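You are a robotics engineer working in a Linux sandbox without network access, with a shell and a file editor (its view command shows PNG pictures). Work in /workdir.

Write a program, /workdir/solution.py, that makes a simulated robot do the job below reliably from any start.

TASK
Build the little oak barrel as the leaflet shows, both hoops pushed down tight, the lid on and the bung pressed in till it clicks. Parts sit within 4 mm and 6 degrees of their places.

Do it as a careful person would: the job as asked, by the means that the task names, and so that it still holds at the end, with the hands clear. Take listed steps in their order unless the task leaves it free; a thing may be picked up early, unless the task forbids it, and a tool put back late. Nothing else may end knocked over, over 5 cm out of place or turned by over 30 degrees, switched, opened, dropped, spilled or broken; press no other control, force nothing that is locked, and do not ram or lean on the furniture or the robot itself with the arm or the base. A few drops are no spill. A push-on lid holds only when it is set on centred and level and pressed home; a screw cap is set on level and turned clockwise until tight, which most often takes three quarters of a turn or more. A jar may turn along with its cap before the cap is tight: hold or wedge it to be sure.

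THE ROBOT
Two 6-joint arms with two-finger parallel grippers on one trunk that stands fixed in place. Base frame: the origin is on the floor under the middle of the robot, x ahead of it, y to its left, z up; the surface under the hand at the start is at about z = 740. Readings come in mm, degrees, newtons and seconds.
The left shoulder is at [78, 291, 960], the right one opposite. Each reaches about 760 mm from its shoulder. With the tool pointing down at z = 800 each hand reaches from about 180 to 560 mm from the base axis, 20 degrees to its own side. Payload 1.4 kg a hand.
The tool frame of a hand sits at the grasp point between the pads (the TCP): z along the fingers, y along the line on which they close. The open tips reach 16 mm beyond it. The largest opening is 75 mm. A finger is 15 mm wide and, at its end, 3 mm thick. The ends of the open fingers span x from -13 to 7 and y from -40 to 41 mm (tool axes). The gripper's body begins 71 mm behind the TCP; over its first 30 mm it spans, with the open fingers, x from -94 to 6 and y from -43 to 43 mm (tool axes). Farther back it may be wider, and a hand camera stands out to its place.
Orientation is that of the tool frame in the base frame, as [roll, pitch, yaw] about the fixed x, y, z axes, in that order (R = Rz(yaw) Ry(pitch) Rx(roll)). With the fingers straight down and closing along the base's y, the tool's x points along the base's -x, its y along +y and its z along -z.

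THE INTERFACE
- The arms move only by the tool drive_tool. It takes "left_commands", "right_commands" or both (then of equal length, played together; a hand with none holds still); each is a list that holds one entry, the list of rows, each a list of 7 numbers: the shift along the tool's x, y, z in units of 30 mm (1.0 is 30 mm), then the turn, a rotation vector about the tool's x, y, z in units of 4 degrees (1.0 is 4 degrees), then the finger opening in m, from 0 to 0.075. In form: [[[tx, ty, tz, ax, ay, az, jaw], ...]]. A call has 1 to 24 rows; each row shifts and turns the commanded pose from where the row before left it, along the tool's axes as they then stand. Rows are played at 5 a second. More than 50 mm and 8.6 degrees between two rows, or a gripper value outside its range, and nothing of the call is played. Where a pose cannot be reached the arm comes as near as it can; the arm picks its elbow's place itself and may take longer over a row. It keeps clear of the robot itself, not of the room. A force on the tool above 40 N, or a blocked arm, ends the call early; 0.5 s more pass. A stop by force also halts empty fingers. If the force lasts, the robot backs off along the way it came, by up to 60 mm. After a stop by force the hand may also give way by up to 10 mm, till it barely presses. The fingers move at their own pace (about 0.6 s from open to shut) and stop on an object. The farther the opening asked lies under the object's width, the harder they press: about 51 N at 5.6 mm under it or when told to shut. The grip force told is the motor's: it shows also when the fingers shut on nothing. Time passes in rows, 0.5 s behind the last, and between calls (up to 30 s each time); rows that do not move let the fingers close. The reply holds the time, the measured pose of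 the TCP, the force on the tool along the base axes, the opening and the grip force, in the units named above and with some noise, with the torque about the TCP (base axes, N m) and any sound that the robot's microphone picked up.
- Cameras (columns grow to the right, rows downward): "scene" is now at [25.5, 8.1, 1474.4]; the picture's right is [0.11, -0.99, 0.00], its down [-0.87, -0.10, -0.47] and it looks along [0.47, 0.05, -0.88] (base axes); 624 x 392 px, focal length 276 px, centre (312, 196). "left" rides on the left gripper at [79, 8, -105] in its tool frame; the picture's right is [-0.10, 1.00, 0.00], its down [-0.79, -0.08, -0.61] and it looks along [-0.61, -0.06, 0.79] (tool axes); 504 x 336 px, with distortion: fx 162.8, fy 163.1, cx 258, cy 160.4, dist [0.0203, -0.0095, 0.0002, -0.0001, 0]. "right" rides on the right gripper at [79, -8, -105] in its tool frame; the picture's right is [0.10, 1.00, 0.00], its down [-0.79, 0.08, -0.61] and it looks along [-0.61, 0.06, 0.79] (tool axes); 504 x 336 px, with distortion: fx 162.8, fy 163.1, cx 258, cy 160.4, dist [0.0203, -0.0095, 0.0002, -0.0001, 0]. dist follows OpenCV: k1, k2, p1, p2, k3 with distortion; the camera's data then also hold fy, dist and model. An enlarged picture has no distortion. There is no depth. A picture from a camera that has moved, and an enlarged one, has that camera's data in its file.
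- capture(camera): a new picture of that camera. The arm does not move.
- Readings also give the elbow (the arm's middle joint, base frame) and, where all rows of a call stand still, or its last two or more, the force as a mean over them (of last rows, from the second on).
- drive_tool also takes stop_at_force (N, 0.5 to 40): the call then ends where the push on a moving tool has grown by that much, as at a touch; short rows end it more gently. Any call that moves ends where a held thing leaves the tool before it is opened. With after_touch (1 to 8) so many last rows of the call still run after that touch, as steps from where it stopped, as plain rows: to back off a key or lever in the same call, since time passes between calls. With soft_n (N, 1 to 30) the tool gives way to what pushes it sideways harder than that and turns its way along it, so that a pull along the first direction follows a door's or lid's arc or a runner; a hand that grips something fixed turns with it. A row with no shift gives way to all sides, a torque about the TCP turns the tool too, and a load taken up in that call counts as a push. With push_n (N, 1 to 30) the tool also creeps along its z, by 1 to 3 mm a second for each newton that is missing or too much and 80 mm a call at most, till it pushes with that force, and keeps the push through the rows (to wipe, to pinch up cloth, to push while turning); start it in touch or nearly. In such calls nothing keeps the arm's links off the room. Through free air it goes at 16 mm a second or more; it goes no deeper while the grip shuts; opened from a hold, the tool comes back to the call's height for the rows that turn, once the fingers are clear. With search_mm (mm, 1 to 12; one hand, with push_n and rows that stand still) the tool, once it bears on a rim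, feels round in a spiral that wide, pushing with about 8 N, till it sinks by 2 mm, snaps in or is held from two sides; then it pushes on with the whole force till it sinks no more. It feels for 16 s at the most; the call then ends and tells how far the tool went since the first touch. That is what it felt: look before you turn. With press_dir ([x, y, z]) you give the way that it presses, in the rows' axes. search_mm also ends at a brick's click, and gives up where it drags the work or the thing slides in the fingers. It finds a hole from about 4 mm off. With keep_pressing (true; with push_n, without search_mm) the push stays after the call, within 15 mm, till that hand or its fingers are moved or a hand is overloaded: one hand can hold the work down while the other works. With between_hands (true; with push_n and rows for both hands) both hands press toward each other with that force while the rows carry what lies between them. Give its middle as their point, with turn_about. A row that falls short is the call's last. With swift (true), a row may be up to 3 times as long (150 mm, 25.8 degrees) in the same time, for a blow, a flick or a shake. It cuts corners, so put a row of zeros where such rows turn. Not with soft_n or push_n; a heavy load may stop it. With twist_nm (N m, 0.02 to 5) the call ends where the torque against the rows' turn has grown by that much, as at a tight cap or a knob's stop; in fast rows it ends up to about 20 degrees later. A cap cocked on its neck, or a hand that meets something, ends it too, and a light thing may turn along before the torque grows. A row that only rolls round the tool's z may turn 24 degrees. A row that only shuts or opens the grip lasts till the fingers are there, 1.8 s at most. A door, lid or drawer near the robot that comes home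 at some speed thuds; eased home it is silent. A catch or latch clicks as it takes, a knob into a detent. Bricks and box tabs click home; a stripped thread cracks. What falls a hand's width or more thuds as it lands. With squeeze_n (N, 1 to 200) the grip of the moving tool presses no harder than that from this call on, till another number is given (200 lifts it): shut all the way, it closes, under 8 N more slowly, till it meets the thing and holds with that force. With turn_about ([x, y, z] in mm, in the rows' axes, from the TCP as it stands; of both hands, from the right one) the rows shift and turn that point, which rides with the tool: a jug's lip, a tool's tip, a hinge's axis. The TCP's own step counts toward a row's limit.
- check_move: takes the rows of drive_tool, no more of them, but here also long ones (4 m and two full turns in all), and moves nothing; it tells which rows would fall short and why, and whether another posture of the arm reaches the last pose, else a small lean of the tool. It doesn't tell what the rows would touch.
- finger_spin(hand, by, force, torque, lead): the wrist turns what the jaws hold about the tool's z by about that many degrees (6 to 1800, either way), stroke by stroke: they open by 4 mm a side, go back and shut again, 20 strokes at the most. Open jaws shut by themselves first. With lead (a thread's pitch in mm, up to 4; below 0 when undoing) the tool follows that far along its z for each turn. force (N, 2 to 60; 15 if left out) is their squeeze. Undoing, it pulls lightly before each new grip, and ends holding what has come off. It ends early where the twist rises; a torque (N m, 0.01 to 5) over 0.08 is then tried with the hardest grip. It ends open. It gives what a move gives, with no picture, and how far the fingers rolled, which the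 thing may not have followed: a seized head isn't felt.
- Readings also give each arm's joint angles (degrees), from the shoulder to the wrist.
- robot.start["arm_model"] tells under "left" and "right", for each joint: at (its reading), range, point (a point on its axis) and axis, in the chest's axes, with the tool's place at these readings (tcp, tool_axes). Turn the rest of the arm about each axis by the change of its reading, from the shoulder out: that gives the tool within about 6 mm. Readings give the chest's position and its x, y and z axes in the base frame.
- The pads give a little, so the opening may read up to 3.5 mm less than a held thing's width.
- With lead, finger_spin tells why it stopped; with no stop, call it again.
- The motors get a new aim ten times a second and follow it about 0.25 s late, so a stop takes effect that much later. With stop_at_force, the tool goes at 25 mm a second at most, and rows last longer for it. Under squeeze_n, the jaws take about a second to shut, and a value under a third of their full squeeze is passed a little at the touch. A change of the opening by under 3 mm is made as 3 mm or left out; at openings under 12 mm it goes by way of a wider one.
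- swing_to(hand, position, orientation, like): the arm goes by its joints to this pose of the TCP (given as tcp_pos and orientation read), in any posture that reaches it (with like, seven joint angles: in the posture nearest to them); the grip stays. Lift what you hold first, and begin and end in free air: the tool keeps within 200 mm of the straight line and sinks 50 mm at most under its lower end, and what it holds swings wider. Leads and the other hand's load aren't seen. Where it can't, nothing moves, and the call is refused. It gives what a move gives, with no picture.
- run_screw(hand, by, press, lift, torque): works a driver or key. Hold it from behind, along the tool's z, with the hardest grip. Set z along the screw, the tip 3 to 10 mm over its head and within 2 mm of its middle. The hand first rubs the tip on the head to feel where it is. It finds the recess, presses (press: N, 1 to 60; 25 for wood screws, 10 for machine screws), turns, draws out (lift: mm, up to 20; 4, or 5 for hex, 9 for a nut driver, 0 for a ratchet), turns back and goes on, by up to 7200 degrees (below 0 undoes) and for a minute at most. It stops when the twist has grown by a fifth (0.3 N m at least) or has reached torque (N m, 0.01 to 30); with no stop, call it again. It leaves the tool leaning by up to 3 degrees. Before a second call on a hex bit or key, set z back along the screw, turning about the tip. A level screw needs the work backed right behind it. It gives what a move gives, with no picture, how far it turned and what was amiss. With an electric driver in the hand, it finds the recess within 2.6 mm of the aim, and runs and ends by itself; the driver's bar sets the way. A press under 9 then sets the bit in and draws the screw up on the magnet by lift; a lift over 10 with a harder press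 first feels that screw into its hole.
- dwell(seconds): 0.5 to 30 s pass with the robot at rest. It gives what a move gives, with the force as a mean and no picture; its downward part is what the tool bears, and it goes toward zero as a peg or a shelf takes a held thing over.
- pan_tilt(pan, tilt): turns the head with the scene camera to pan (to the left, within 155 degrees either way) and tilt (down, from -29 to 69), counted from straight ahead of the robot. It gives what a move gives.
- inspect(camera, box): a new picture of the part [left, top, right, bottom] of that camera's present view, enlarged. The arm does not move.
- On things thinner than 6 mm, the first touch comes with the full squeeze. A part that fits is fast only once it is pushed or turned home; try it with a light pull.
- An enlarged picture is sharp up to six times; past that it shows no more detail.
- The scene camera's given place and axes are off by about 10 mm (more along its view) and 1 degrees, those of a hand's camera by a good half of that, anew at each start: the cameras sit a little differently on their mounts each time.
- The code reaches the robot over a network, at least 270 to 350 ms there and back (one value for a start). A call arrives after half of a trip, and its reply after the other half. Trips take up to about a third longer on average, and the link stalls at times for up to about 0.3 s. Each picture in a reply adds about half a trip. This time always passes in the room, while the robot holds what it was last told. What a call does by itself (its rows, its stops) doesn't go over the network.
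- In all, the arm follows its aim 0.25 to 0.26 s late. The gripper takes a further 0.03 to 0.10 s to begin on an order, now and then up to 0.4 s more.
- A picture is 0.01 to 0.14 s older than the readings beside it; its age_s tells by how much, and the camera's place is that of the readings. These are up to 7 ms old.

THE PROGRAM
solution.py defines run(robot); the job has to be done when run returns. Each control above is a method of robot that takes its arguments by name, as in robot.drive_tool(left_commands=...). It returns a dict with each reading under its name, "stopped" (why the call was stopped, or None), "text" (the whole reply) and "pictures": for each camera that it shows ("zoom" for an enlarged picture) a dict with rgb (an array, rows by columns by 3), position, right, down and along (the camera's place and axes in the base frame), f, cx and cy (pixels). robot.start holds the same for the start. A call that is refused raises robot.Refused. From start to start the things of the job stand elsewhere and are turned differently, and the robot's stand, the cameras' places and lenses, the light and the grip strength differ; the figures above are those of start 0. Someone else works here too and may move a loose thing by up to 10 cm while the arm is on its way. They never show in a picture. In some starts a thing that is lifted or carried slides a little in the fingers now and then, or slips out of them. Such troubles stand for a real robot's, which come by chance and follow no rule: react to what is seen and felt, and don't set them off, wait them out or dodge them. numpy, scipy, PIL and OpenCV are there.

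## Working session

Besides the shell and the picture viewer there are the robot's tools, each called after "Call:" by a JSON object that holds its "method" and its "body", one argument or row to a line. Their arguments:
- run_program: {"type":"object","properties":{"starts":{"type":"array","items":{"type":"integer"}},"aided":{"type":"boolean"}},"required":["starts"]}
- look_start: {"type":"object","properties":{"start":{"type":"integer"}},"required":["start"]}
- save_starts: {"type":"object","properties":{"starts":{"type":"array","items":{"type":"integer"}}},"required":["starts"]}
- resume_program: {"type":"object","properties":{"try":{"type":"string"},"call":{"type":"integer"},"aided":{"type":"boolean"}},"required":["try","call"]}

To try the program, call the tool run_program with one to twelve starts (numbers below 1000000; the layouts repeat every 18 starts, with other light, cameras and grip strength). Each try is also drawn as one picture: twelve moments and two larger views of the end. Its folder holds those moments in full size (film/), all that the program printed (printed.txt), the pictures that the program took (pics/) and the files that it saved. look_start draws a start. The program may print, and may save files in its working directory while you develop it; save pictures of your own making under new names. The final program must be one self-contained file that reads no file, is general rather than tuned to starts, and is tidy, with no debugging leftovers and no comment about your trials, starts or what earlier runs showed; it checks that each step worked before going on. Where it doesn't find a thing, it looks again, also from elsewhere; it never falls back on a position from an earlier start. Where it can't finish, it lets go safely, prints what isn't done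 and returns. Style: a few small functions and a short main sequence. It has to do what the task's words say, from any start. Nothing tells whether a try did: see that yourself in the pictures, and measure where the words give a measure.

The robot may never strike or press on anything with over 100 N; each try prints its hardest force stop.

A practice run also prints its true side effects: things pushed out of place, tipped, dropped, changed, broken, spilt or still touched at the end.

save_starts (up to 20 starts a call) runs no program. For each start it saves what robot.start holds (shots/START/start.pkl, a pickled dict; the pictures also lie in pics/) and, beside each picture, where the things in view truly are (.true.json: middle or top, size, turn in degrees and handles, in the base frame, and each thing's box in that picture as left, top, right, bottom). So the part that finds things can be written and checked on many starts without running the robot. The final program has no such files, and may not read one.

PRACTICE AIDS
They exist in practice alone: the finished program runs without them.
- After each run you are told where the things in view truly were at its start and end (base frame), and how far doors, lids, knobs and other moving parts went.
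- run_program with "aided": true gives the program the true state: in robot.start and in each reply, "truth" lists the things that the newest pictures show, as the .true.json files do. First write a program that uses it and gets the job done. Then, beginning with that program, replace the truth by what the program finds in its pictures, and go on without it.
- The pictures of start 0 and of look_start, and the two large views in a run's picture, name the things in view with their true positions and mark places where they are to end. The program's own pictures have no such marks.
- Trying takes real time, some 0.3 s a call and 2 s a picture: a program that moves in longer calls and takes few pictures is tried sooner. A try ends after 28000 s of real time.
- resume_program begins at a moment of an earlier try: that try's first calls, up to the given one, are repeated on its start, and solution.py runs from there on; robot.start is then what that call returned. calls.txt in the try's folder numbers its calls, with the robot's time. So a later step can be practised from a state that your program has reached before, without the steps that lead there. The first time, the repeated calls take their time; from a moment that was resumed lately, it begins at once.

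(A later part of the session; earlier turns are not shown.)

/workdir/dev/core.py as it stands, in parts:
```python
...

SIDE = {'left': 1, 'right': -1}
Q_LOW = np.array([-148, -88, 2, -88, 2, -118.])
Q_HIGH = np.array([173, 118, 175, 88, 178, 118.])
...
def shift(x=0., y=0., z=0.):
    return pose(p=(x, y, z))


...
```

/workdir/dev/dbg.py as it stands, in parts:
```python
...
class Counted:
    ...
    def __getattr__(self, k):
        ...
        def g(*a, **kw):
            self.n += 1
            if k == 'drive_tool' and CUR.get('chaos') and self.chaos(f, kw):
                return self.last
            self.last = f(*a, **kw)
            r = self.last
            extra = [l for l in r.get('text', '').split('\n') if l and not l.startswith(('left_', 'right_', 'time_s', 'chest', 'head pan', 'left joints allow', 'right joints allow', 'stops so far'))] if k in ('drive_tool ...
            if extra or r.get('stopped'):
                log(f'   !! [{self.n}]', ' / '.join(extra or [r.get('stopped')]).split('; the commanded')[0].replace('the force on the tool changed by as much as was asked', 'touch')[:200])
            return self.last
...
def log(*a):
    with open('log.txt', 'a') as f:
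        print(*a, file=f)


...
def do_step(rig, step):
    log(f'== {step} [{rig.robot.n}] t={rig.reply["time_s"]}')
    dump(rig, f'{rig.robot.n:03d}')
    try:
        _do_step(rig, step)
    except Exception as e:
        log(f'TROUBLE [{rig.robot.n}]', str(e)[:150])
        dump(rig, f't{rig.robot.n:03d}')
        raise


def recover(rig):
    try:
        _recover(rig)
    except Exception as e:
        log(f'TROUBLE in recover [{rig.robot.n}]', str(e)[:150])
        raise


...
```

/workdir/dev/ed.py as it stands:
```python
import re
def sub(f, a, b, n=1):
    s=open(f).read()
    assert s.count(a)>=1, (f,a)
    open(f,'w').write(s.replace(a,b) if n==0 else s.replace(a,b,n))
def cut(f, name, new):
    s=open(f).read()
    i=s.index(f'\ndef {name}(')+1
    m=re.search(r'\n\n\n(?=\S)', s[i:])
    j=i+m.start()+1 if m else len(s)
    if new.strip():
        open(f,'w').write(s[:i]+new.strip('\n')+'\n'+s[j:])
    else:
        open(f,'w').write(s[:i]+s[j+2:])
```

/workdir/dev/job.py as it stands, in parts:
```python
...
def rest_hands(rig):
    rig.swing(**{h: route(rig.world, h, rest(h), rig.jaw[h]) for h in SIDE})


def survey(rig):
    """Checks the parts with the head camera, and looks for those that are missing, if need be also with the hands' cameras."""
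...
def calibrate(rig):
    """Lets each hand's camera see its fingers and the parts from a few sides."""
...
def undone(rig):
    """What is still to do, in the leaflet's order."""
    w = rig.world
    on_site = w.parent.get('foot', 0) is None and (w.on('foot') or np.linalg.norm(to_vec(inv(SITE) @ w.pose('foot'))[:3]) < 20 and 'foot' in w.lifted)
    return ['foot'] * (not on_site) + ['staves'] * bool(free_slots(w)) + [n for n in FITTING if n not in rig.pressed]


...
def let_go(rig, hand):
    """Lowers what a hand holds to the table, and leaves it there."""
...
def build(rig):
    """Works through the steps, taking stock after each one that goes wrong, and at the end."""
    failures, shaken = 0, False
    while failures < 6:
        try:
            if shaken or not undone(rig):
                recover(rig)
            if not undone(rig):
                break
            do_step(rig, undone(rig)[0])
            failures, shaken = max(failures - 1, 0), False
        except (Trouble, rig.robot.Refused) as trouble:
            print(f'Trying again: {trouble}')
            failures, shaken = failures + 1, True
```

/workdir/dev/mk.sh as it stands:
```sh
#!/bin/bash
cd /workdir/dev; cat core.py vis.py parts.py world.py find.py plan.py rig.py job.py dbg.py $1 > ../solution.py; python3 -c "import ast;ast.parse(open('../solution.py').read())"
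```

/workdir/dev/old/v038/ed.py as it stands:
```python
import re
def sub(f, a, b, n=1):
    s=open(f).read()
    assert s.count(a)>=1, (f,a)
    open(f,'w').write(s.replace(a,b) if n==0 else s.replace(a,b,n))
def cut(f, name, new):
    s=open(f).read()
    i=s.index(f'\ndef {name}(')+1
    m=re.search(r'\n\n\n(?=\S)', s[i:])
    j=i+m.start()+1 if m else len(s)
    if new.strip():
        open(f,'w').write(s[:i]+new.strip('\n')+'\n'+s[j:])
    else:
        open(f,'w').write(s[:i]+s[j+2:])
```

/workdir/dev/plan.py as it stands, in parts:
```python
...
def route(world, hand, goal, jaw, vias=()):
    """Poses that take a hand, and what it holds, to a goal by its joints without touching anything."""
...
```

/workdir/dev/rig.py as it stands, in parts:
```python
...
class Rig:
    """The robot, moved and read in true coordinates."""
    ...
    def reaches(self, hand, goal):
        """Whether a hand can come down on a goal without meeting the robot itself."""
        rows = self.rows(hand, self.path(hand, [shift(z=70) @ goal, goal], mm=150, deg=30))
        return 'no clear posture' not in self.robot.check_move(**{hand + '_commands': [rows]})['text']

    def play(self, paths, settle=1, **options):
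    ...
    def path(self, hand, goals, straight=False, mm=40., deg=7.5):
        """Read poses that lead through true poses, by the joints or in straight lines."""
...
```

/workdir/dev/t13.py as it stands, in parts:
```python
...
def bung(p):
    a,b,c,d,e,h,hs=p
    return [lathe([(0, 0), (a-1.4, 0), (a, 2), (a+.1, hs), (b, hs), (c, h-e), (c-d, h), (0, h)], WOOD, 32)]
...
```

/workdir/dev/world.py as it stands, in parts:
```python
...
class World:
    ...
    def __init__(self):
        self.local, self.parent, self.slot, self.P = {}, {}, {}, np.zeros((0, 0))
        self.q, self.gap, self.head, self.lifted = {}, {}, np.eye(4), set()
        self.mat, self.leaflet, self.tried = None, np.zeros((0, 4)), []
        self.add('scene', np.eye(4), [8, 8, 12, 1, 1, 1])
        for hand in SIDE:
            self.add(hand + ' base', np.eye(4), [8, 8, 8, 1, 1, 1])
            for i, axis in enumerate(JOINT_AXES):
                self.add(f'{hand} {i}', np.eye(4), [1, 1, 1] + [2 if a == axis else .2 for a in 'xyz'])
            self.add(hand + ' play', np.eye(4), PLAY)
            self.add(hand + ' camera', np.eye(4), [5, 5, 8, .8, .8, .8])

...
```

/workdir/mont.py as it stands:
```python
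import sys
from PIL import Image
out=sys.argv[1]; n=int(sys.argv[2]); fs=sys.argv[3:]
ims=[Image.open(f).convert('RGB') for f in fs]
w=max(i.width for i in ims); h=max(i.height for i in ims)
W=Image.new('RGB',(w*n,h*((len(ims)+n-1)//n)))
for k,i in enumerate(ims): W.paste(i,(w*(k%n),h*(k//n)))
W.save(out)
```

Call:
{"method": "resume_program", "body": {
  "try": "038_start1055",
  "call": 356
}}

```text
start 1055: the program ran to its end; ended at 813 s after 117 calls; force stops 0; side effects: none; picture: runs/041_start1055/film.png
truly, at the start (base frame, mm): barrel foot middle [291.0, 53.0, 752.0], turned -92.0 degrees; oak stave middle [246.0, -75.0, 751.0], turned -144.0 degrees; oak stave middle [318.0, -183.0, 751.0], turned -148.0 degrees; oak stave middle [295.0, -274.0, 751.0], turned -179.0 degrees; oak stave middle [328.0, -393.0, 751.0], turned 136.0 degrees; oak stave middle [258.0, 158.0, 751.0], turned -151.0 degrees; oak stave middle [268.0, 227.0, 751.0], turned -148.0 degrees; oak stave middle [334.0, 317.0, 751.0], turned 120.0 degrees; oak stave middle [315.0, 400.0, 751.0], turned 166.0 degrees; large hoop middle [453.0, 175.0, 748.0], turned 99.0 degrees; small hoop middle [537.0, 475.0, 748.0], turned -142.0 degrees; barrel lid middle [448.0, -52.0, 755.0], turned 54.0 degrees; cork bung middle [481.0, -234.0, 755.0], turned 142.0 degrees; barrel leaflet middle [645.0, 112.0, 873.0], turned -90.0 degrees
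truly, at the end (base frame, mm): barrel foot middle [321.0, 5.0, 752.0], turned -113.0 degrees; oak stave middle [270.0, 27.0, 824.0], turned 157.0 degrees; oak stave middle [342.0, -46.0, 824.0], turned -68.0 degrees; oak stave middle [299.0, -46.0, 824.0], turned -113.0 degrees; oak stave middle [270.0, -15.0, 824.0], turned -158.0 degrees; oak stave middle [374.0, 26.0, 824.0], turned 22.0 degrees; oak stave middle [373.0, -16.0, 824.0], turned -23.0 degrees; oak stave middle [344.0, 57.0, 824.0], turned 67.0 degrees; oak stave middle [301.0, 57.0, 824.0], turned 112.0 degrees; large hoop middle [453.0, 175.0, 748.0], turned 99.0 degrees; small hoop middle [537.0, 475.0, 748.0], turned -142.0 degrees; barrel lid middle [538.0, -310.0, 755.0], turned 54.0 degrees; cork bung middle [481.0, -234.0, 755.0], turned 142.0 degrees; barrel leaflet middle [645.0, 112.0, 873.0], turned -90.0 degrees; folded teal t-shirt middle [353.0, -731.0, 771.0], turned -89.0 degrees; folded teal t-shirt middle [344.0, -728.0, 750.0], turned -91.0 degrees
/workdir/runs/038_start1055/ck_356.pkl
Trying again: something is in the way of the left hand
['large hoop', 'small hoop', 'lid', 'bung']
```

Call:
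{"method": "resume_program", "body": {
  "try": "038_start1042",
  "call": 210
}}

```text
start 1042: the program ran to its end; ended at 643 s after 144 calls; force stops 0; side effects: none; picture: runs/042_start1042/film.png
truly, at the start (base frame, mm): barrel foot middle [456.0, -64.0, 752.0], turned -99.0 degrees; oak stave middle [275.0, 69.0, 751.0], turned -118.0 degrees; oak stave middle [281.0, -121.0, 751.0], turned -174.0 degrees; oak stave middle [252.0, -234.0, 751.0], turned -172.0 degrees; oak stave middle [263.0, -309.0, 751.0], turned 155.0 degrees; oak stave middle [257.0, 191.0, 751.0], turned -159.0 degrees; oak stave middle [266.0, 302.0, 751.0], turned -151.0 degrees; oak stave middle [275.0, 373.0, 751.0], turned 122.0 degrees; oak stave middle [335.0, 510.0, 751.0], turned 160.0 degrees; large hoop middle [460.0, 216.0, 748.0], turned 161.0 degrees; small hoop middle [541.0, 484.0, 748.0], turned 24.0 degrees; barrel lid middle [454.0, -238.0, 755.0], turned 68.0 degrees; cork bung middle [296.0, -391.0, 755.0], turned -96.0 degrees; barrel leaflet middle [664.0, 4.0, 873.0], turned -93.0 degrees
truly, at the end (base frame, mm): barrel foot middle [331.0, 2.0, 752.0], turned -112.0 degrees; oak stave middle [351.0, 53.0, 824.0], turned 68.0 degrees; oak stave middle [352.0, -50.0, 824.0], turned -67.0 degrees; oak stave middle [310.0, -50.0, 824.0], turned -112.0 degrees; oak stave middle [263.0, -309.0, 751.0], turned 155.0 degrees; oak stave middle [382.0, -19.0, 824.0], turned -22.0 degrees; oak stave middle [382.0, 24.0, 824.0], turned 23.0 degrees; oak stave middle [309.0, 53.0, 824.0], turned 113.0 degrees; oak stave middle [335.0, 510.0, 751.0], turned 160.0 degrees; large hoop middle [460.0, 216.0, 748.0], turned 161.0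 degrees; small hoop middle [541.0, 484.0, 748.0], turned 24.0 degrees; barrel lid middle [455.0, -238.0, 755.0], turned 70.0 degrees; cork bung middle [296.0, -391.0, 755.0], turned -96.0 degrees; folded teal t-shirt middle [353.0, -681.0, 771.0], turned -89.0 degrees; folded teal t-shirt middle [344.0, -678.0, 750.0], turned -91.0 degrees
/workdir/runs/038_start1042/ck_t210.pkl
['staves', 'large hoop', 'small hoop', 'lid', 'bung']
```

```bash
cd /workdir/runs; grep -v "camera:\|scene:" 040_start1024/log.txt | cut -c1-170 | head -50; echo; grep -v "camera:\|scene:" 041_start1055/log.txt | cut -c1-170 | head -50; grep "next_grip\|put_down\|TROUBLE" 042_start1042/log.txt
```

```text
== foot [17] t=34.3
> put_aside stave 0
> take stave 0
< next_grip stave 0 right [9. 0. 1.] z [-1. -0. -0.] tried 1
    [23] right [ 284.3 -121.   760.2] short [ 0.4 -1.3 -0.1] F [0.1, 0.6, 0.6] gap 66.9
    [24] right [ 284.5 -120.9  760.4] short  F [1.4, 0.7, 1.6] gap 47.5
> put_down stave 0 [ 300. -140.  751.]
    [31] right [ 297.5 -140.6  760.7] short [-1.7 -1.1  1. ] F [-0.2, -1.2, 4.8] gap 47.5
    [32] right [ 297.7 -140.9  761.1] short  F [0.3, 0.5, 0.8] gap 66.5
> put_aside stave 1
> take stave 1
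< next_grip stave 1 left [9. 0. 1.] z [-1. -0. -0.] tried 2
    [42] left [277.8  71.5 760.2] short [ 0.  -0.2  0. ] F [-0.4, 0.5, 1.3] gap 66.1
    [43] left [278.   71.1 760.4] short  F [-0.6, 1.4, 2.8] gap 47.5
> put_down stave 1 [480. 340. 751.]
    [50] left [478.2 340.5 763.1] short [-1.5  0.3  2.3] F [-3.0, -0.2, 4.0] gap 47.1
    [51] left [478.5 340.6 761.1] short  F [-0.2, 0.6, 0.6] gap 66.1
> take foot
< next_grip foot left [40.  44.7 27.6] z [ 0.  -0.3 -0.9] tried 1
    [60] left [466.4  -3.  767.7] short [-0.7 -0.1  0.4] F [0.7, 0.1, -0.3] gap 15.2
    [61] left [466.5  -3.3 767.4] short  F [-4.0, 1.6, 1.7] gap 2.7
> put_down foot [330.   0. 740.]
    [67] left [349.5  55.7 766.1] short [-0.6 -0.8 -0.2] F [-0.2, -0.1, -0.9] gap 2.7
    [68] left [350.4  53.5 766.8] short  F [-1.4, 0.6, 0.6] gap 14.8
== staves [71] t=118.9
> take stave 3
< next_grip stave 3 left [ 9.5 -0.  -0.3] z [-1.   0.   0.1] tried 1
< find left camera stave 3 0.99 None [262.1 196.3 751.4] x [-0.  0.  1.] z [-1.   0.1 -0. ]
TROUBLE [75] the stave is not where it was
> survey
== staves [85] t=139.8
> take stave 3
< next_grip stave 3 left [9. 0. 1.] z [-1. -0. -0.] tried 2
    [91] left [258.8 196.8 760.9] short [-1.8  0.7  0.4] F [-1.3, 0.0, 0.4] gap 66.1
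    [92] left [258.8 197.1 760.6] short  F [0.6, 0.4, 0.0] gap 47.5
> hand_over stave 3
    [103] right [258.8  66.1 962.6] short  F [-0.3, -0.9, -0.2] gap 14.4
    [104] left [286.8 124.7 932. ] short  F [0.0, 0.0, -1.0] gap 70.7
> insert stave 3 315
    slid [-0.5  0.   0.3 -0.   2.1  0. ]
    [115] right [374.5 -27.1 900.3] short [-0.  -0.3  1.8] F [-0.2, -0.9, 0.3] gap 14.4
    [116] right [374.1 -26.5 893.5] short [0.5 0.  2.4] F [0.9, 0.7, 7.0] gap 14.4
    [117] right [374.6 -26.5 894.3] short  F [0.5, 0.3, 0.0] gap 28.1
< insert stave 3 315 [ 0.5  0.5  2.1  0.1 -0.3 -0. ]
> survey
< follow_barrel 0.88 [328.6  -0.7 739.3   0.1  -0.1  22.1]

== staves [356] t=623.0
> take stave 5
< next_grip stave 5 left [ 9.  0. -1.] z [-1. -0. -0.] tried 1
   !! [360] left hand out of reach, approached as far as the arm can: row 2 (row 2: the arm would meet the robot's body; short by 14.0 mm and 0.0 degrees)
   !! [362] left hand out of reach, approached as far as the arm can: row 1 (row 1: the arm would meet the robot's body; short by 4.0 mm and 0.0 degrees)
    [362] left [227.3 415.3 816.2] short [ 2.9  0.9 55.1] F [-0.4, 0.4, 0.3] gap 66.1
   !! [363] left hand out of reach, approached as far as the arm can: row 1 (row 1: the arm would meet the robot's body; short by 5.0 mm and 0.0 degrees)
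    [363] left [226.9 415.1 815.3] short [ 2.5  0.8 54.2] F [0.7, 0.2, 1.0] gap 66.1
TROUBLE [363] something is in the way of the left hand
> survey
< follow_barrel 0.87 [322.4  -0.4 739.    0.   -0.1  21.6]
< find scene stave 5 0.99 None [222.2 414.5 751.3] x [-0.  0.  1.] z [ 0.  1. -0.]
== staves [373] t=649.6
> take stave 5
< next_grip stave 5 left [ 8.8  2.8 27. ] z [-1.  -0.2 -0. ] tried 5
   !! [382] stopped in row 7 (left hand): touch
    [382] left [225.3 440.5 763.5] short [-0.2 -0.8  3.1] F [-1.6, -1.1, 1.6] gap 66.1
    [383] left [225.9 441.5 763.3] short  F [-0.8, -1.2, -0.4] gap 45.8
    slid [ 0.4 -2.  -0.6  0.  -0.4  0.3]
> put_aside stave 5
> put_down stave 5 [240. 420. 751.]
   !! [390] stopped in row 6 (left hand): touch
    [390] left [241.8 448.  763.3] short [0.1 0.2 1.5] F [0.0, 0.3, 2.5] gap 45.8
    [391] left [239.8 447.9 764.2] short  F [-0.4, 1.2, 3.3] gap 66.6
> take stave 5
< next_grip stave 5 left [ 9.  0. -1.] z [-1. -0. -0.] tried 1
    [400] left [240.3 421.  760.6] short [-0.2  0.9  0.2] F [0.4, 0.0, 0.5] gap 66.8
    [401] left [240.4 420.7 760. ] short  F [0.0, 0.6, -0.1] gap 47.5
> hand_over stave 5
    [412] right [326.9  89.9 997.2] short  F [-0.7, -0.8, 1.2] gap 14.3
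    [413] left [327.9 146.2 956.2] short  F [-0.2, 1.0, 0.7] gap 70.3
> insert stave 5 135
    [424] right [272.6  16.5 899.4] short [0.7 0.9 1.3] F [0.6, -0.2, -0.1] gap 14.3
   !! [425] stopped in row 6 (right hand): touch
    [425] right [272.3  16.  891.6] short [-0.4  0.7  1.1] F [-1.0, 0.7, 1.2] gap 14.3
    [426] right [272.3  16.1 891.6] short  F [0.6, -0.7, 1.3] gap 28.1
< insert stave 5 135 [ 1.4 -0.3 -0.4 -0.1  0.6  0.4]
== staves [429] t=739.5
> take stave 1
< next_grip stave 1 right [9. 0. 1.] z [-1. -0. -0.] tried 1
    [435] right [ 326.3 -401.4  760.3] short [-0.3 -0.9 -0.1] F [-0.6, 0.0, 0.7] gap 66.1
    [436] right [ 326.5 -401.3  760.1] short  F [0.2, -0.8, 0.2] gap 47.5
> hand_over stave 1
    [446] left [326.3 -92.5 995. ] short  F [-1.2, 2.2, 0.6] gap 14.3
    [447] right [ 327.4 -149.5  953.5] short  F [0.5, 0.0, -1.1] gap 70.3
> insert stave 1 180
    [458] left [271.3 -15.9 899.5] short [-0.3 -0.4  1.3] F [-0.3, 0.3, -0.5] gap 14.3
    [459] left [272.7 -15.2 891.7] short [ 0.2 -0.1  0.8] F [-1.0, 0.0, 2.1] gap 14.3
    [460] left [272.4 -15.1 891. ] short  F [-0.8, 0.4, 1.4] gap 28.1
< insert stave 1 180 [ 1.1  1.  -1.  -0.3 -0.2 -0.3]
< next_grip stave 0 right [ -6.5   0.  -49. ] z [ 1. -0.  0.] tried 1
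> put_down stave 0 [ 420. -140.  751.]
< next_grip stave 0 right [-6.5  0.   1. ] z [ 1. -0.  0.] tried 1
< next_grip stave 3 left [9. 0. 1.] z [-1. -0. -0.] tried 1
< next_grip stave 6 right [ 9.5 -0.  -0.3] z [-1.   0.   0.1] tried 1
```

```bash
cd /workdir/runs/040_start1024; grep -n "\[7[0-6]\]" log.txt | cut -c1-200; sed -n 1,24p ../038_start1024/log.txt | cut -c1-170; ls o07*; python3 /workdir/mont.py /tmp/m.png 3 o074.jpg o087.jpg o089.jpg
```

```text
39:  [70] left camera: foot 80, s0 84, s2 10, s6 97, left 69
40:== staves [71] t=118.9
43:  [74] left camera: foot 83, s3 49, s5 99, left 97
45:TROUBLE [75] the stave is not where it was
> survey
  [6] scene: 
  [6] scene: 
  [6] scene: 
< find scene foot 0.77 None [467.8 -61.8 740. ] x [ 1.  -0.1 -0. ] z [ 0. -0.  1.]
< find scene lid 0.86 None [ 465.2 -235.   740.1] x [ 0.4  0.9 -0. ] z [-0.  0.  1.]
< find scene large hoop 0.79 None [471.5 223.9 740. ] x [1. 0. 0.] z [-0. -0.  1.]
< find scene small hoop 0.87 None [554.8 497.3 740. ] x [1. 0. 0.] z [-0.  0.  1.]
< find scene stave 0 0.99 None [ 287.9 -116.6  751.3] x [-0.  0.  1.] z [-0.9  0.4 -0. ]
< find scene stave 1 0.99 None [283.2  75.6 751.3] x [-0. -0.  1.] z [-0.8 -0.6 -0. ]
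< find scene stave 2 0.84 None [ 274.4 -304.7  751.2] x [0. 0. 1.] z [-1. -0.  0.]
< find scene stave 3 0.68 None [274.  198.  751.2] x [ 0. -0.  1.] z [-1.   0.1  0. ]
< find scene stave 4 0.98 None [285.1 382.5 751.3] x [-0. -0.  1.] z [-1. -0. -0.]
< find scene stave 5 0.93 None [276.2 309.5 751.2] x [ 0. -0.  1.] z [-1.   0.1  0. ]
< find scene stave 6 0.75 None [ 260.4 -228.7  751.2] x [-0.  0.  1.] z [-1. -0. -0.]
< find scene stave 7 0.97 None [346.9 521.1 751.2] x [-0.  0.  1.] z [-1.   0.1 -0. ]
< find scene bung 0.92 None [ 303.4 -387.9  740. ] x [ 1. -0.  0.] z [-0.  0.  1.]
  [9] left camera: foot 61/17, lid 88/26, large 73/11, small 82/22, s0 56/19, s1 96/10, s3 79/8, s4 100/14, s5 100/11, s6 59/25, s7 88/22, left 98/7
  [10] right camera: foot 62/12, lid 87/7, large 88/20, s0 97/9, s1 71/15, s2 82/5, s6 99/6, bung 79/4, right 93/10
  [12] left camera: foot 68/11, lid 93/14, large 86/7, small 100/6, s0 60/11, s1 99/8, s2 60/14, s3 58/7, s6 29/12, bung 82/15, left 97, right 81/11
  [13] right camera: foot 65/5, lid 94/4, large 83/8, small 76/11, s0 100/5, s1 77/6, s3 47/7, s4 89/9, s5 30/8, s6 100/5, s7 86/10, right 91
  [15] left camera: large 86/5, small 100/5, s1 71/5, s3 44/5, s4 100/5, s5 100/5, s7 99/5, left 97
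  [16] right camera: foot 68/4, lid 93/5, s0 58/4, s2 79/4, s6 99/4, bung 73/5, right 97
== foot [17] t=34.3
o070.jpg
o074.jpgTraceback (most recent call last):
  File "/workdir/mont.py", line 4, in <module>
    ims=[Image.open(f).convert('RGB') for f in fs]
         ~~~~~~~~~~^^^
    fp = builtins.open(filename, "rb")
FileNotFoundError: [Errno 2] No such file or directory: 'o087.jpg'
```

View /tmp/m.png

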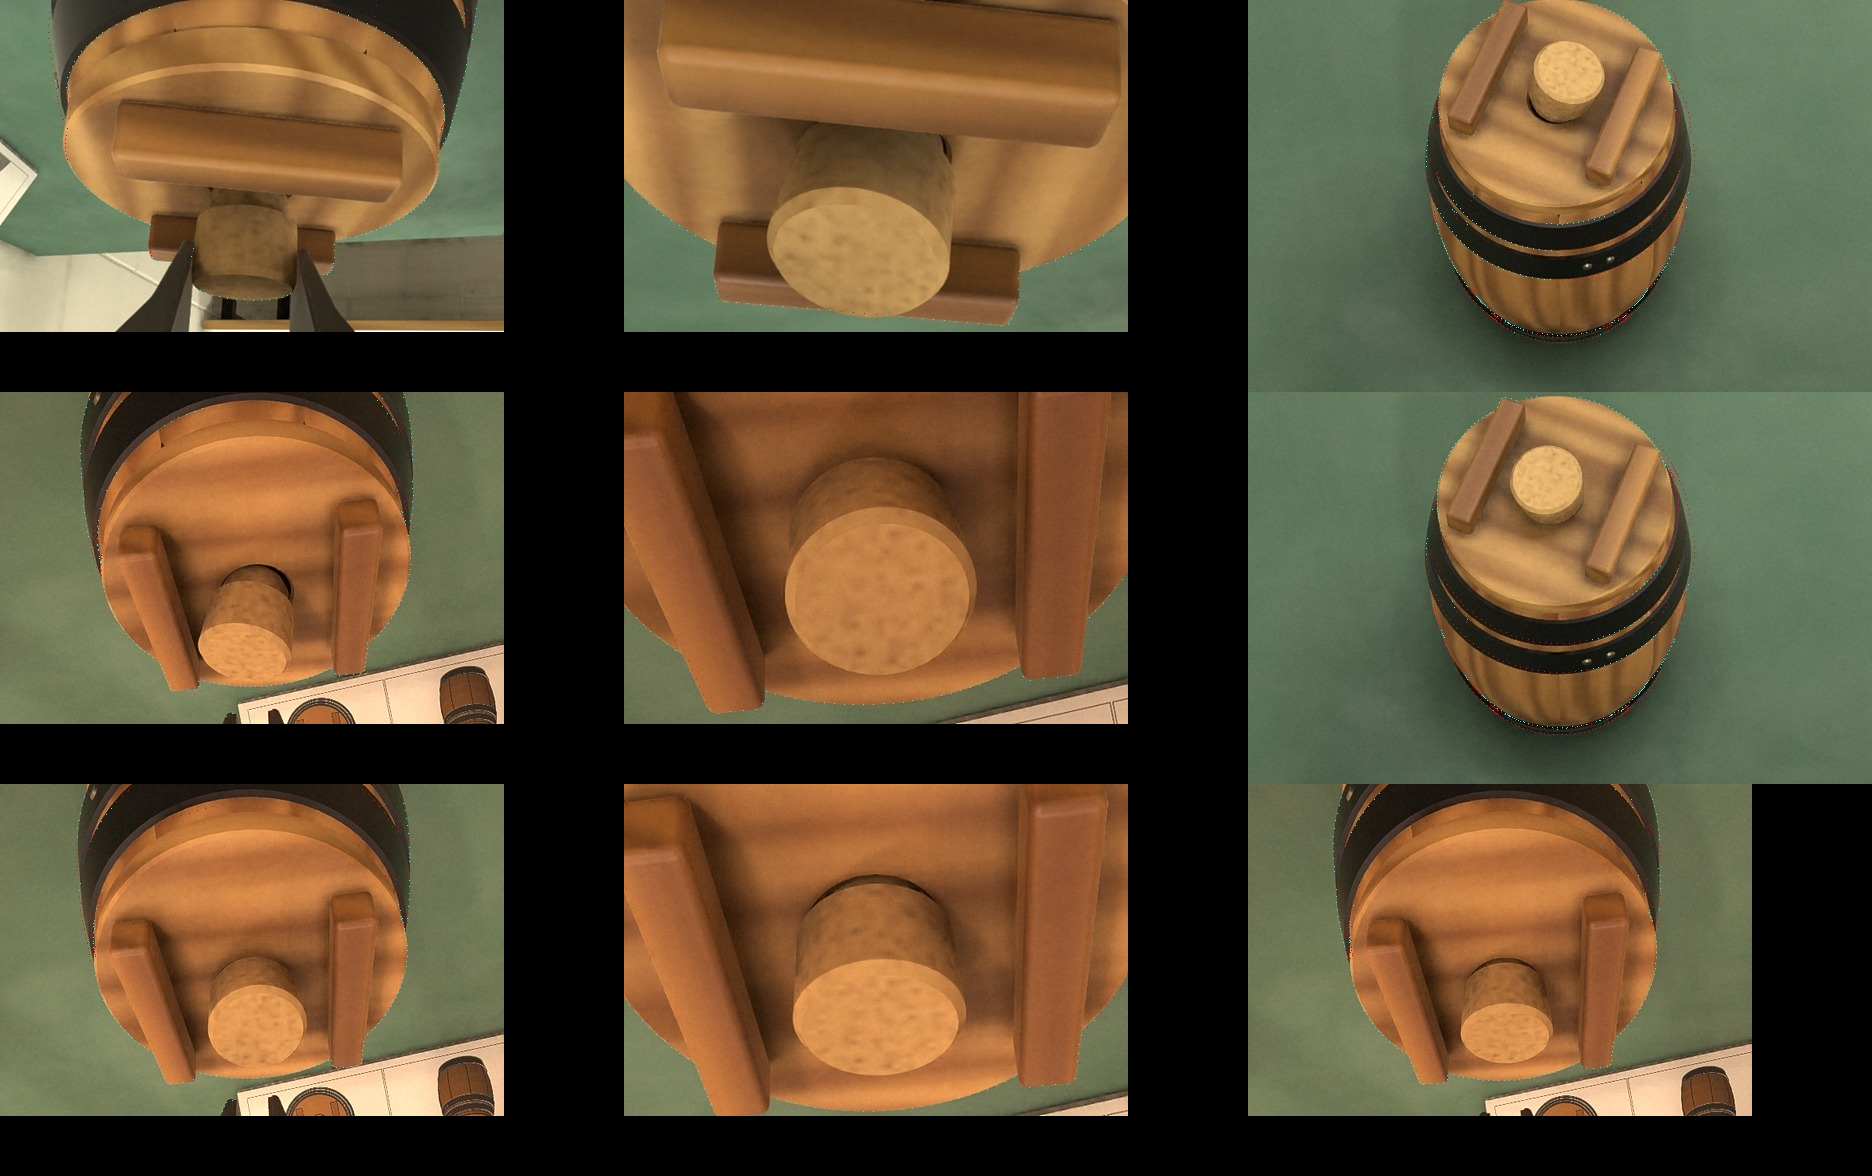

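```bash
cd /workdir/dev; python3 - <<'E'
from ed import *
sub('rig.py', """        rows = self.rows(hand, self.path(hand, [shift(z=70) @ goal, goal], mm=150, deg=30))
        return 'no clear posture' not in self.robot.check_move(**{hand + '_commands': [rows]})['text']
""", """        try:
            way = route(self.world, hand, shift(z=70) @ goal, self.jaw[hand]) + [shift(z=z) @ goal for z in (52, 35, 17, 0)]
            rows = self.rows(hand, self.path(hand, way, mm=200, deg=45))
            return 'would meet' not in self.robot.check_move(**{hand + '_commands': [rows]})['text']
        except (Trouble, self.robot.Refused):
            return False
""")
sub('dbg.py', "            if extra or r.get('stopped'):", "            if k == 'check_move' and 'every row' not in r['text']:\n                log(f'   ?? [{self.n}] {len(list(kw.values())[0][0])} rows', r['text'][:230])\n            if extra or r.get('stopped'):")
E
./res.py "038_start1024;017;'foot' not in full(rig)" "038_start1055;356;len(free_slots(rig.world)) < 2"
```

```text
undefined set()
unused {'calibrate', 'run'}
built
```

Call:
{"method": "resume_program", "body": {
  "try": "038_start1055",
  "call": 356
}}

```text
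start 1055: the program ran to its end; ended at 755 s after 83 calls; force stops 0; side effects: none; picture: runs/043_start1055/film.png
truly, at the start (base frame, mm): barrel foot middle [291.0, 53.0, 752.0], turned -92.0 degrees; oak stave middle [246.0, -75.0, 751.0], turned -144.0 degrees; oak stave middle [318.0, -183.0, 751.0], turned -148.0 degrees; oak stave middle [295.0, -274.0, 751.0], turned -179.0 degrees; oak stave middle [328.0, -393.0, 751.0], turned 136.0 degrees; oak stave middle [258.0, 158.0, 751.0], turned -151.0 degrees; oak stave middle [268.0, 227.0, 751.0], turned -148.0 degrees; oak stave middle [334.0, 317.0, 751.0], turned 120.0 degrees; oak stave middle [315.0, 400.0, 751.0], turned 166.0 degrees; large hoop middle [453.0, 175.0, 748.0], turned 99.0 degrees; small hoop middle [537.0, 475.0, 748.0], turned -142.0 degrees; barrel lid middle [448.0, -52.0, 755.0], turned 54.0 degrees; cork bung middle [481.0, -234.0, 755.0], turned 142.0 degrees; barrel leaflet middle [645.0, 112.0, 873.0], turned -90.0 degrees
truly, at the end (base frame, mm): barrel foot middle [321.0, 5.0, 752.0], turned -113.0 degrees; oak stave middle [270.0, 27.0, 824.0], turned 157.0 degrees; oak stave middle [342.0, -46.0, 824.0], turned -68.0 degrees; oak stave middle [299.0, -46.0, 824.0], turned -113.0 degrees; oak stave middle [328.0, -393.0, 751.0], turned 136.0 degrees; oak stave middle [374.0, 26.0, 824.0], turned 22.0 degrees; oak stave middle [373.0, -16.0, 824.0], turned -23.0 degrees; oak stave middle [344.0, 57.0, 824.0], turned 67.0 degrees; oak stave middle [301.0, 57.0, 824.0], turned 112.0 degrees; large hoop middle [453.0, 175.0, 748.0], turned 99.0 degrees; small hoop middle [537.0, 475.0, 748.0], turned -142.0 degrees; barrel lid middle [538.0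, -310.0, 755.0], turned 54.0 degrees; cork bung middle [481.0, -234.0, 755.0], turned 142.0 degrees; barrel leaflet middle [645.0, 112.0, 873.0], turned -90.0 degrees; folded teal t-shirt middle [353.0, -731.0, 771.0], turned -89.0 degrees; folded teal t-shirt middle [344.0, -728.0, 750.0], turned -91.0 degrees
/workdir/runs/038_start1055/ck_356.pkl
Trying again: something is in the way of the left hand
['staves', 'large hoop', 'small hoop', 'lid', 'bung']
```

```bash
cd /workdir/runs; grep -v "scene:" 043_start1055/log.txt | cut -c1-290 | head -30; grep -n "stave 5\|s5" 038_start1055/log.txt | tail -22 | head -12 | cut -c1-160
```

```text
== staves [356] t=623.0
> take stave 5
< next_grip stave 5 left [ 9.  0. -1.] z [-1. -0. -0.] tried 1
  [359] left camera: s5 100, left 100
   !! [360] left hand out of reach, approached as far as the arm can: row 2 (row 2: the arm would meet the robot's body; short by 14.0 mm and 0.0 degrees)
  [361] left camera: s5 100, left 100
   !! [362] left hand out of reach, approached as far as the arm can: row 1 (row 1: the arm would meet the robot's body; short by 5.0 mm and 0.0 degrees)
    [362] left [227.3 414.9 815.7] short [ 2.8  0.5 54.5] F [0.2, -0.5, 0.7] gap 66.1
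   !! [363] left hand out of reach, approached as far as the arm can: row 1 (row 1: the arm would meet the robot's body; short by 5.0 mm and 0.0 degrees)
    [363] left [227.2 414.9 815.7] short [ 2.7  0.5 54.6] F [0.0, 0.1, 0.8] gap 66.1
TROUBLE [363] something is in the way of the left hand
> survey
< follow_barrel 0.86 [322.3  -0.4 739.    0.   -0.1  21.6]
< find scene stave 5 0.99 None [222.1 414.5 751.3] x [-0.  0.  1.] z [ 0.  1. -0.]
== staves [373] t=649.8
> take stave 5
   ?? [374] 7 rows left hand would fall short: row 4, 5, 6, 7 (row 4: the arm would meet the robot's body; short by 12.0 mm and 0.0 degrees; no clear posture reaches the last pose from here; it does with the tool turned by [-10.0, 11.0, -2.0] degree
   ?? [375] 7 rows left hand would fall short: row 3, 4, 5, 6, 7 (row 3: the arm would meet the robot's body; short by 4.0 mm and 2.0 degrees; no clear posture reaches the last pose from here; it does with the tool turned by [1.0, 14.0, 4.0] degrees
   ?? [376] 6 rows left hand would fall short: row 3, 4, 5, 6 (row 3: the arm would meet the robot's body; short by 13.0 mm and 0.0 degrees; no clear posture reaches the last pose from here; it does with the tool turned by [-10.0, 11.0, 1.0] degrees
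< next_grip stave 5 left [ 8.8  2.8 27. ] z [-1.  -0.2 -0. ] tried 5
  [379] left camera: s5 100, left 100
  [381] left camera: s5 100, left 100
   !! [382] stopped in row 7 (left hand): touch
    [382] left [224.7 441.3 763.5] short [-0.9  0.1  3.3] F [-0.7, -0.2, 2.9] gap 66.1
    [383] left [224.2 441.3 763.1] short  F [-1.2, -0.1, 2.3] gap 45.8
  [385] left camera: s5 96
> put_aside stave 5
> put_down stave 5 [240. 420. 751.]
  [388] left camera: s5 97
    [390] left [241.6 447.9 763.5] short [-0.2 -0.1  1.4] F [-0.7, -0.6, 6.2] gap 45.8
281:  [360] left camera: s5 100, left 95
290:  [371] scene: small 83, s5 16
292:< find scene stave 5 0.98 None [222.2 414.5 751.3] x [-0.  0.  1.] z [ 0.  1. -0.]
294:> take stave 5 19.4 left [ 9.  0. -1.]
295:  [374] left camera: s5 100, left 98
297:  [376] left camera: s5 100, left 96
306:  [387] scene: small 84, s5 99
309:> take stave 5 19.3 left [ 9.  0. -1.]
310:  [390] left camera: s5 100, left 100
312:  [392] left camera: s5 100, left 98
321:  [403] scene: small 83, s5 99
324:> take stave 5 19.3 left [ 9.  0. -1.]
```

```bash
cd /workdir/dev; cat > head.py <<'E'
"""Builds the oak barrel: foot, eight staves, large hoop, small hoop, lid and bung.

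The arms' readings are some millimetres and degrees off, so every picture is used to fit the outlines of the parts
and of the fingers, and one Kalman filter keeps the errors of arms and cameras together with the parts' poses.
Lengths are in mm, angles in degrees, and poses are 4 x 4 matrices in the base frame unless another is named.
"""
E
cat > main.py <<'E'


def withdraw(rig):
    """Leaves both hands empty and clear of the work."""
    try:
        for hand in SIDE:
            let_go(rig, hand)
        rest_hands(rig)
    except Exception as trouble:
        print(f'The hands stay where they are: {trouble}')


def run(robot):
    rig = Rig(robot)
    try:
        survey(rig)
        calibrate(rig)
        build(rig)
    except Exception as trouble:
        print(f'Stopped: {trouble}')
    withdraw(rig)
    print('Not done: ' + ', '.join(undone(rig)) if undone(rig) else 'The barrel is built.')
E
python3 - <<'E'
from ed import *
sub('job.py', "        except (Trouble, rig.robot.Refused) as trouble:\n            print(f'Trying again", "        except Exception as trouble:\n            print(f'Trying again")
sub('core.py', "\nSIDE = {", "\n\n# ---- Poses and the arms' kinematics\n\nSIDE = {")
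for f, t in (('vis.py', 'Outlines in pictures'), ('parts.py', 'The shapes of the parts and of the robot'), ('world.py', 'The estimate of where everything is'),
             ('find.py', 'Finding the parts'), ('plan.py', 'Planning grips and ways'), ('rig.py', 'Moving and looking'), ('job.py', 'The steps of the job')):
    s = open(f).read().lstrip('\n')
    open(f, 'w').write(f'\n\n# ---- {t}\n\n' + s)
for f in ('full.py', 'chaos.py'):
    s = open(f).read()
    i = s.index("        for hand in SIDE:\n            let_go")
    s = s[:i] + """    except Exception as trouble:
        print(f'Stopped: {trouble}')
    for hand in SIDE:
        let_go(rig, hand)
    rest_hands(rig)
    print('Not done: ' + ', '.join(undone(rig)) if undone(rig) else 'The barrel is built.')
"""
    open(f, 'w').write(s)
sub('dbg.py', "        log(f'TROUBLE [{rig.robot.n}]', str(e)[:150])", "        log(f'TROUBLE [{rig.robot.n}]', str(e)[:150], '' if isinstance(e, Trouble) else 'EXC ' + __import__('traceback').format_exc())")
sub('dbg.py', "        log(f'TROUBLE in recover [{rig.robot.n}]', str(e)[:150])", "        log(f'TROUBLE in recover [{rig.robot.n}]', str(e)[:150], '' if isinstance(e, Trouble) else 'EXC ' + __import__('traceback').format_exc())")
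E
./mk.sh full.py && python3 undefined.py ../solution.py
```

```text
undefined set()
unused {'run'}
```

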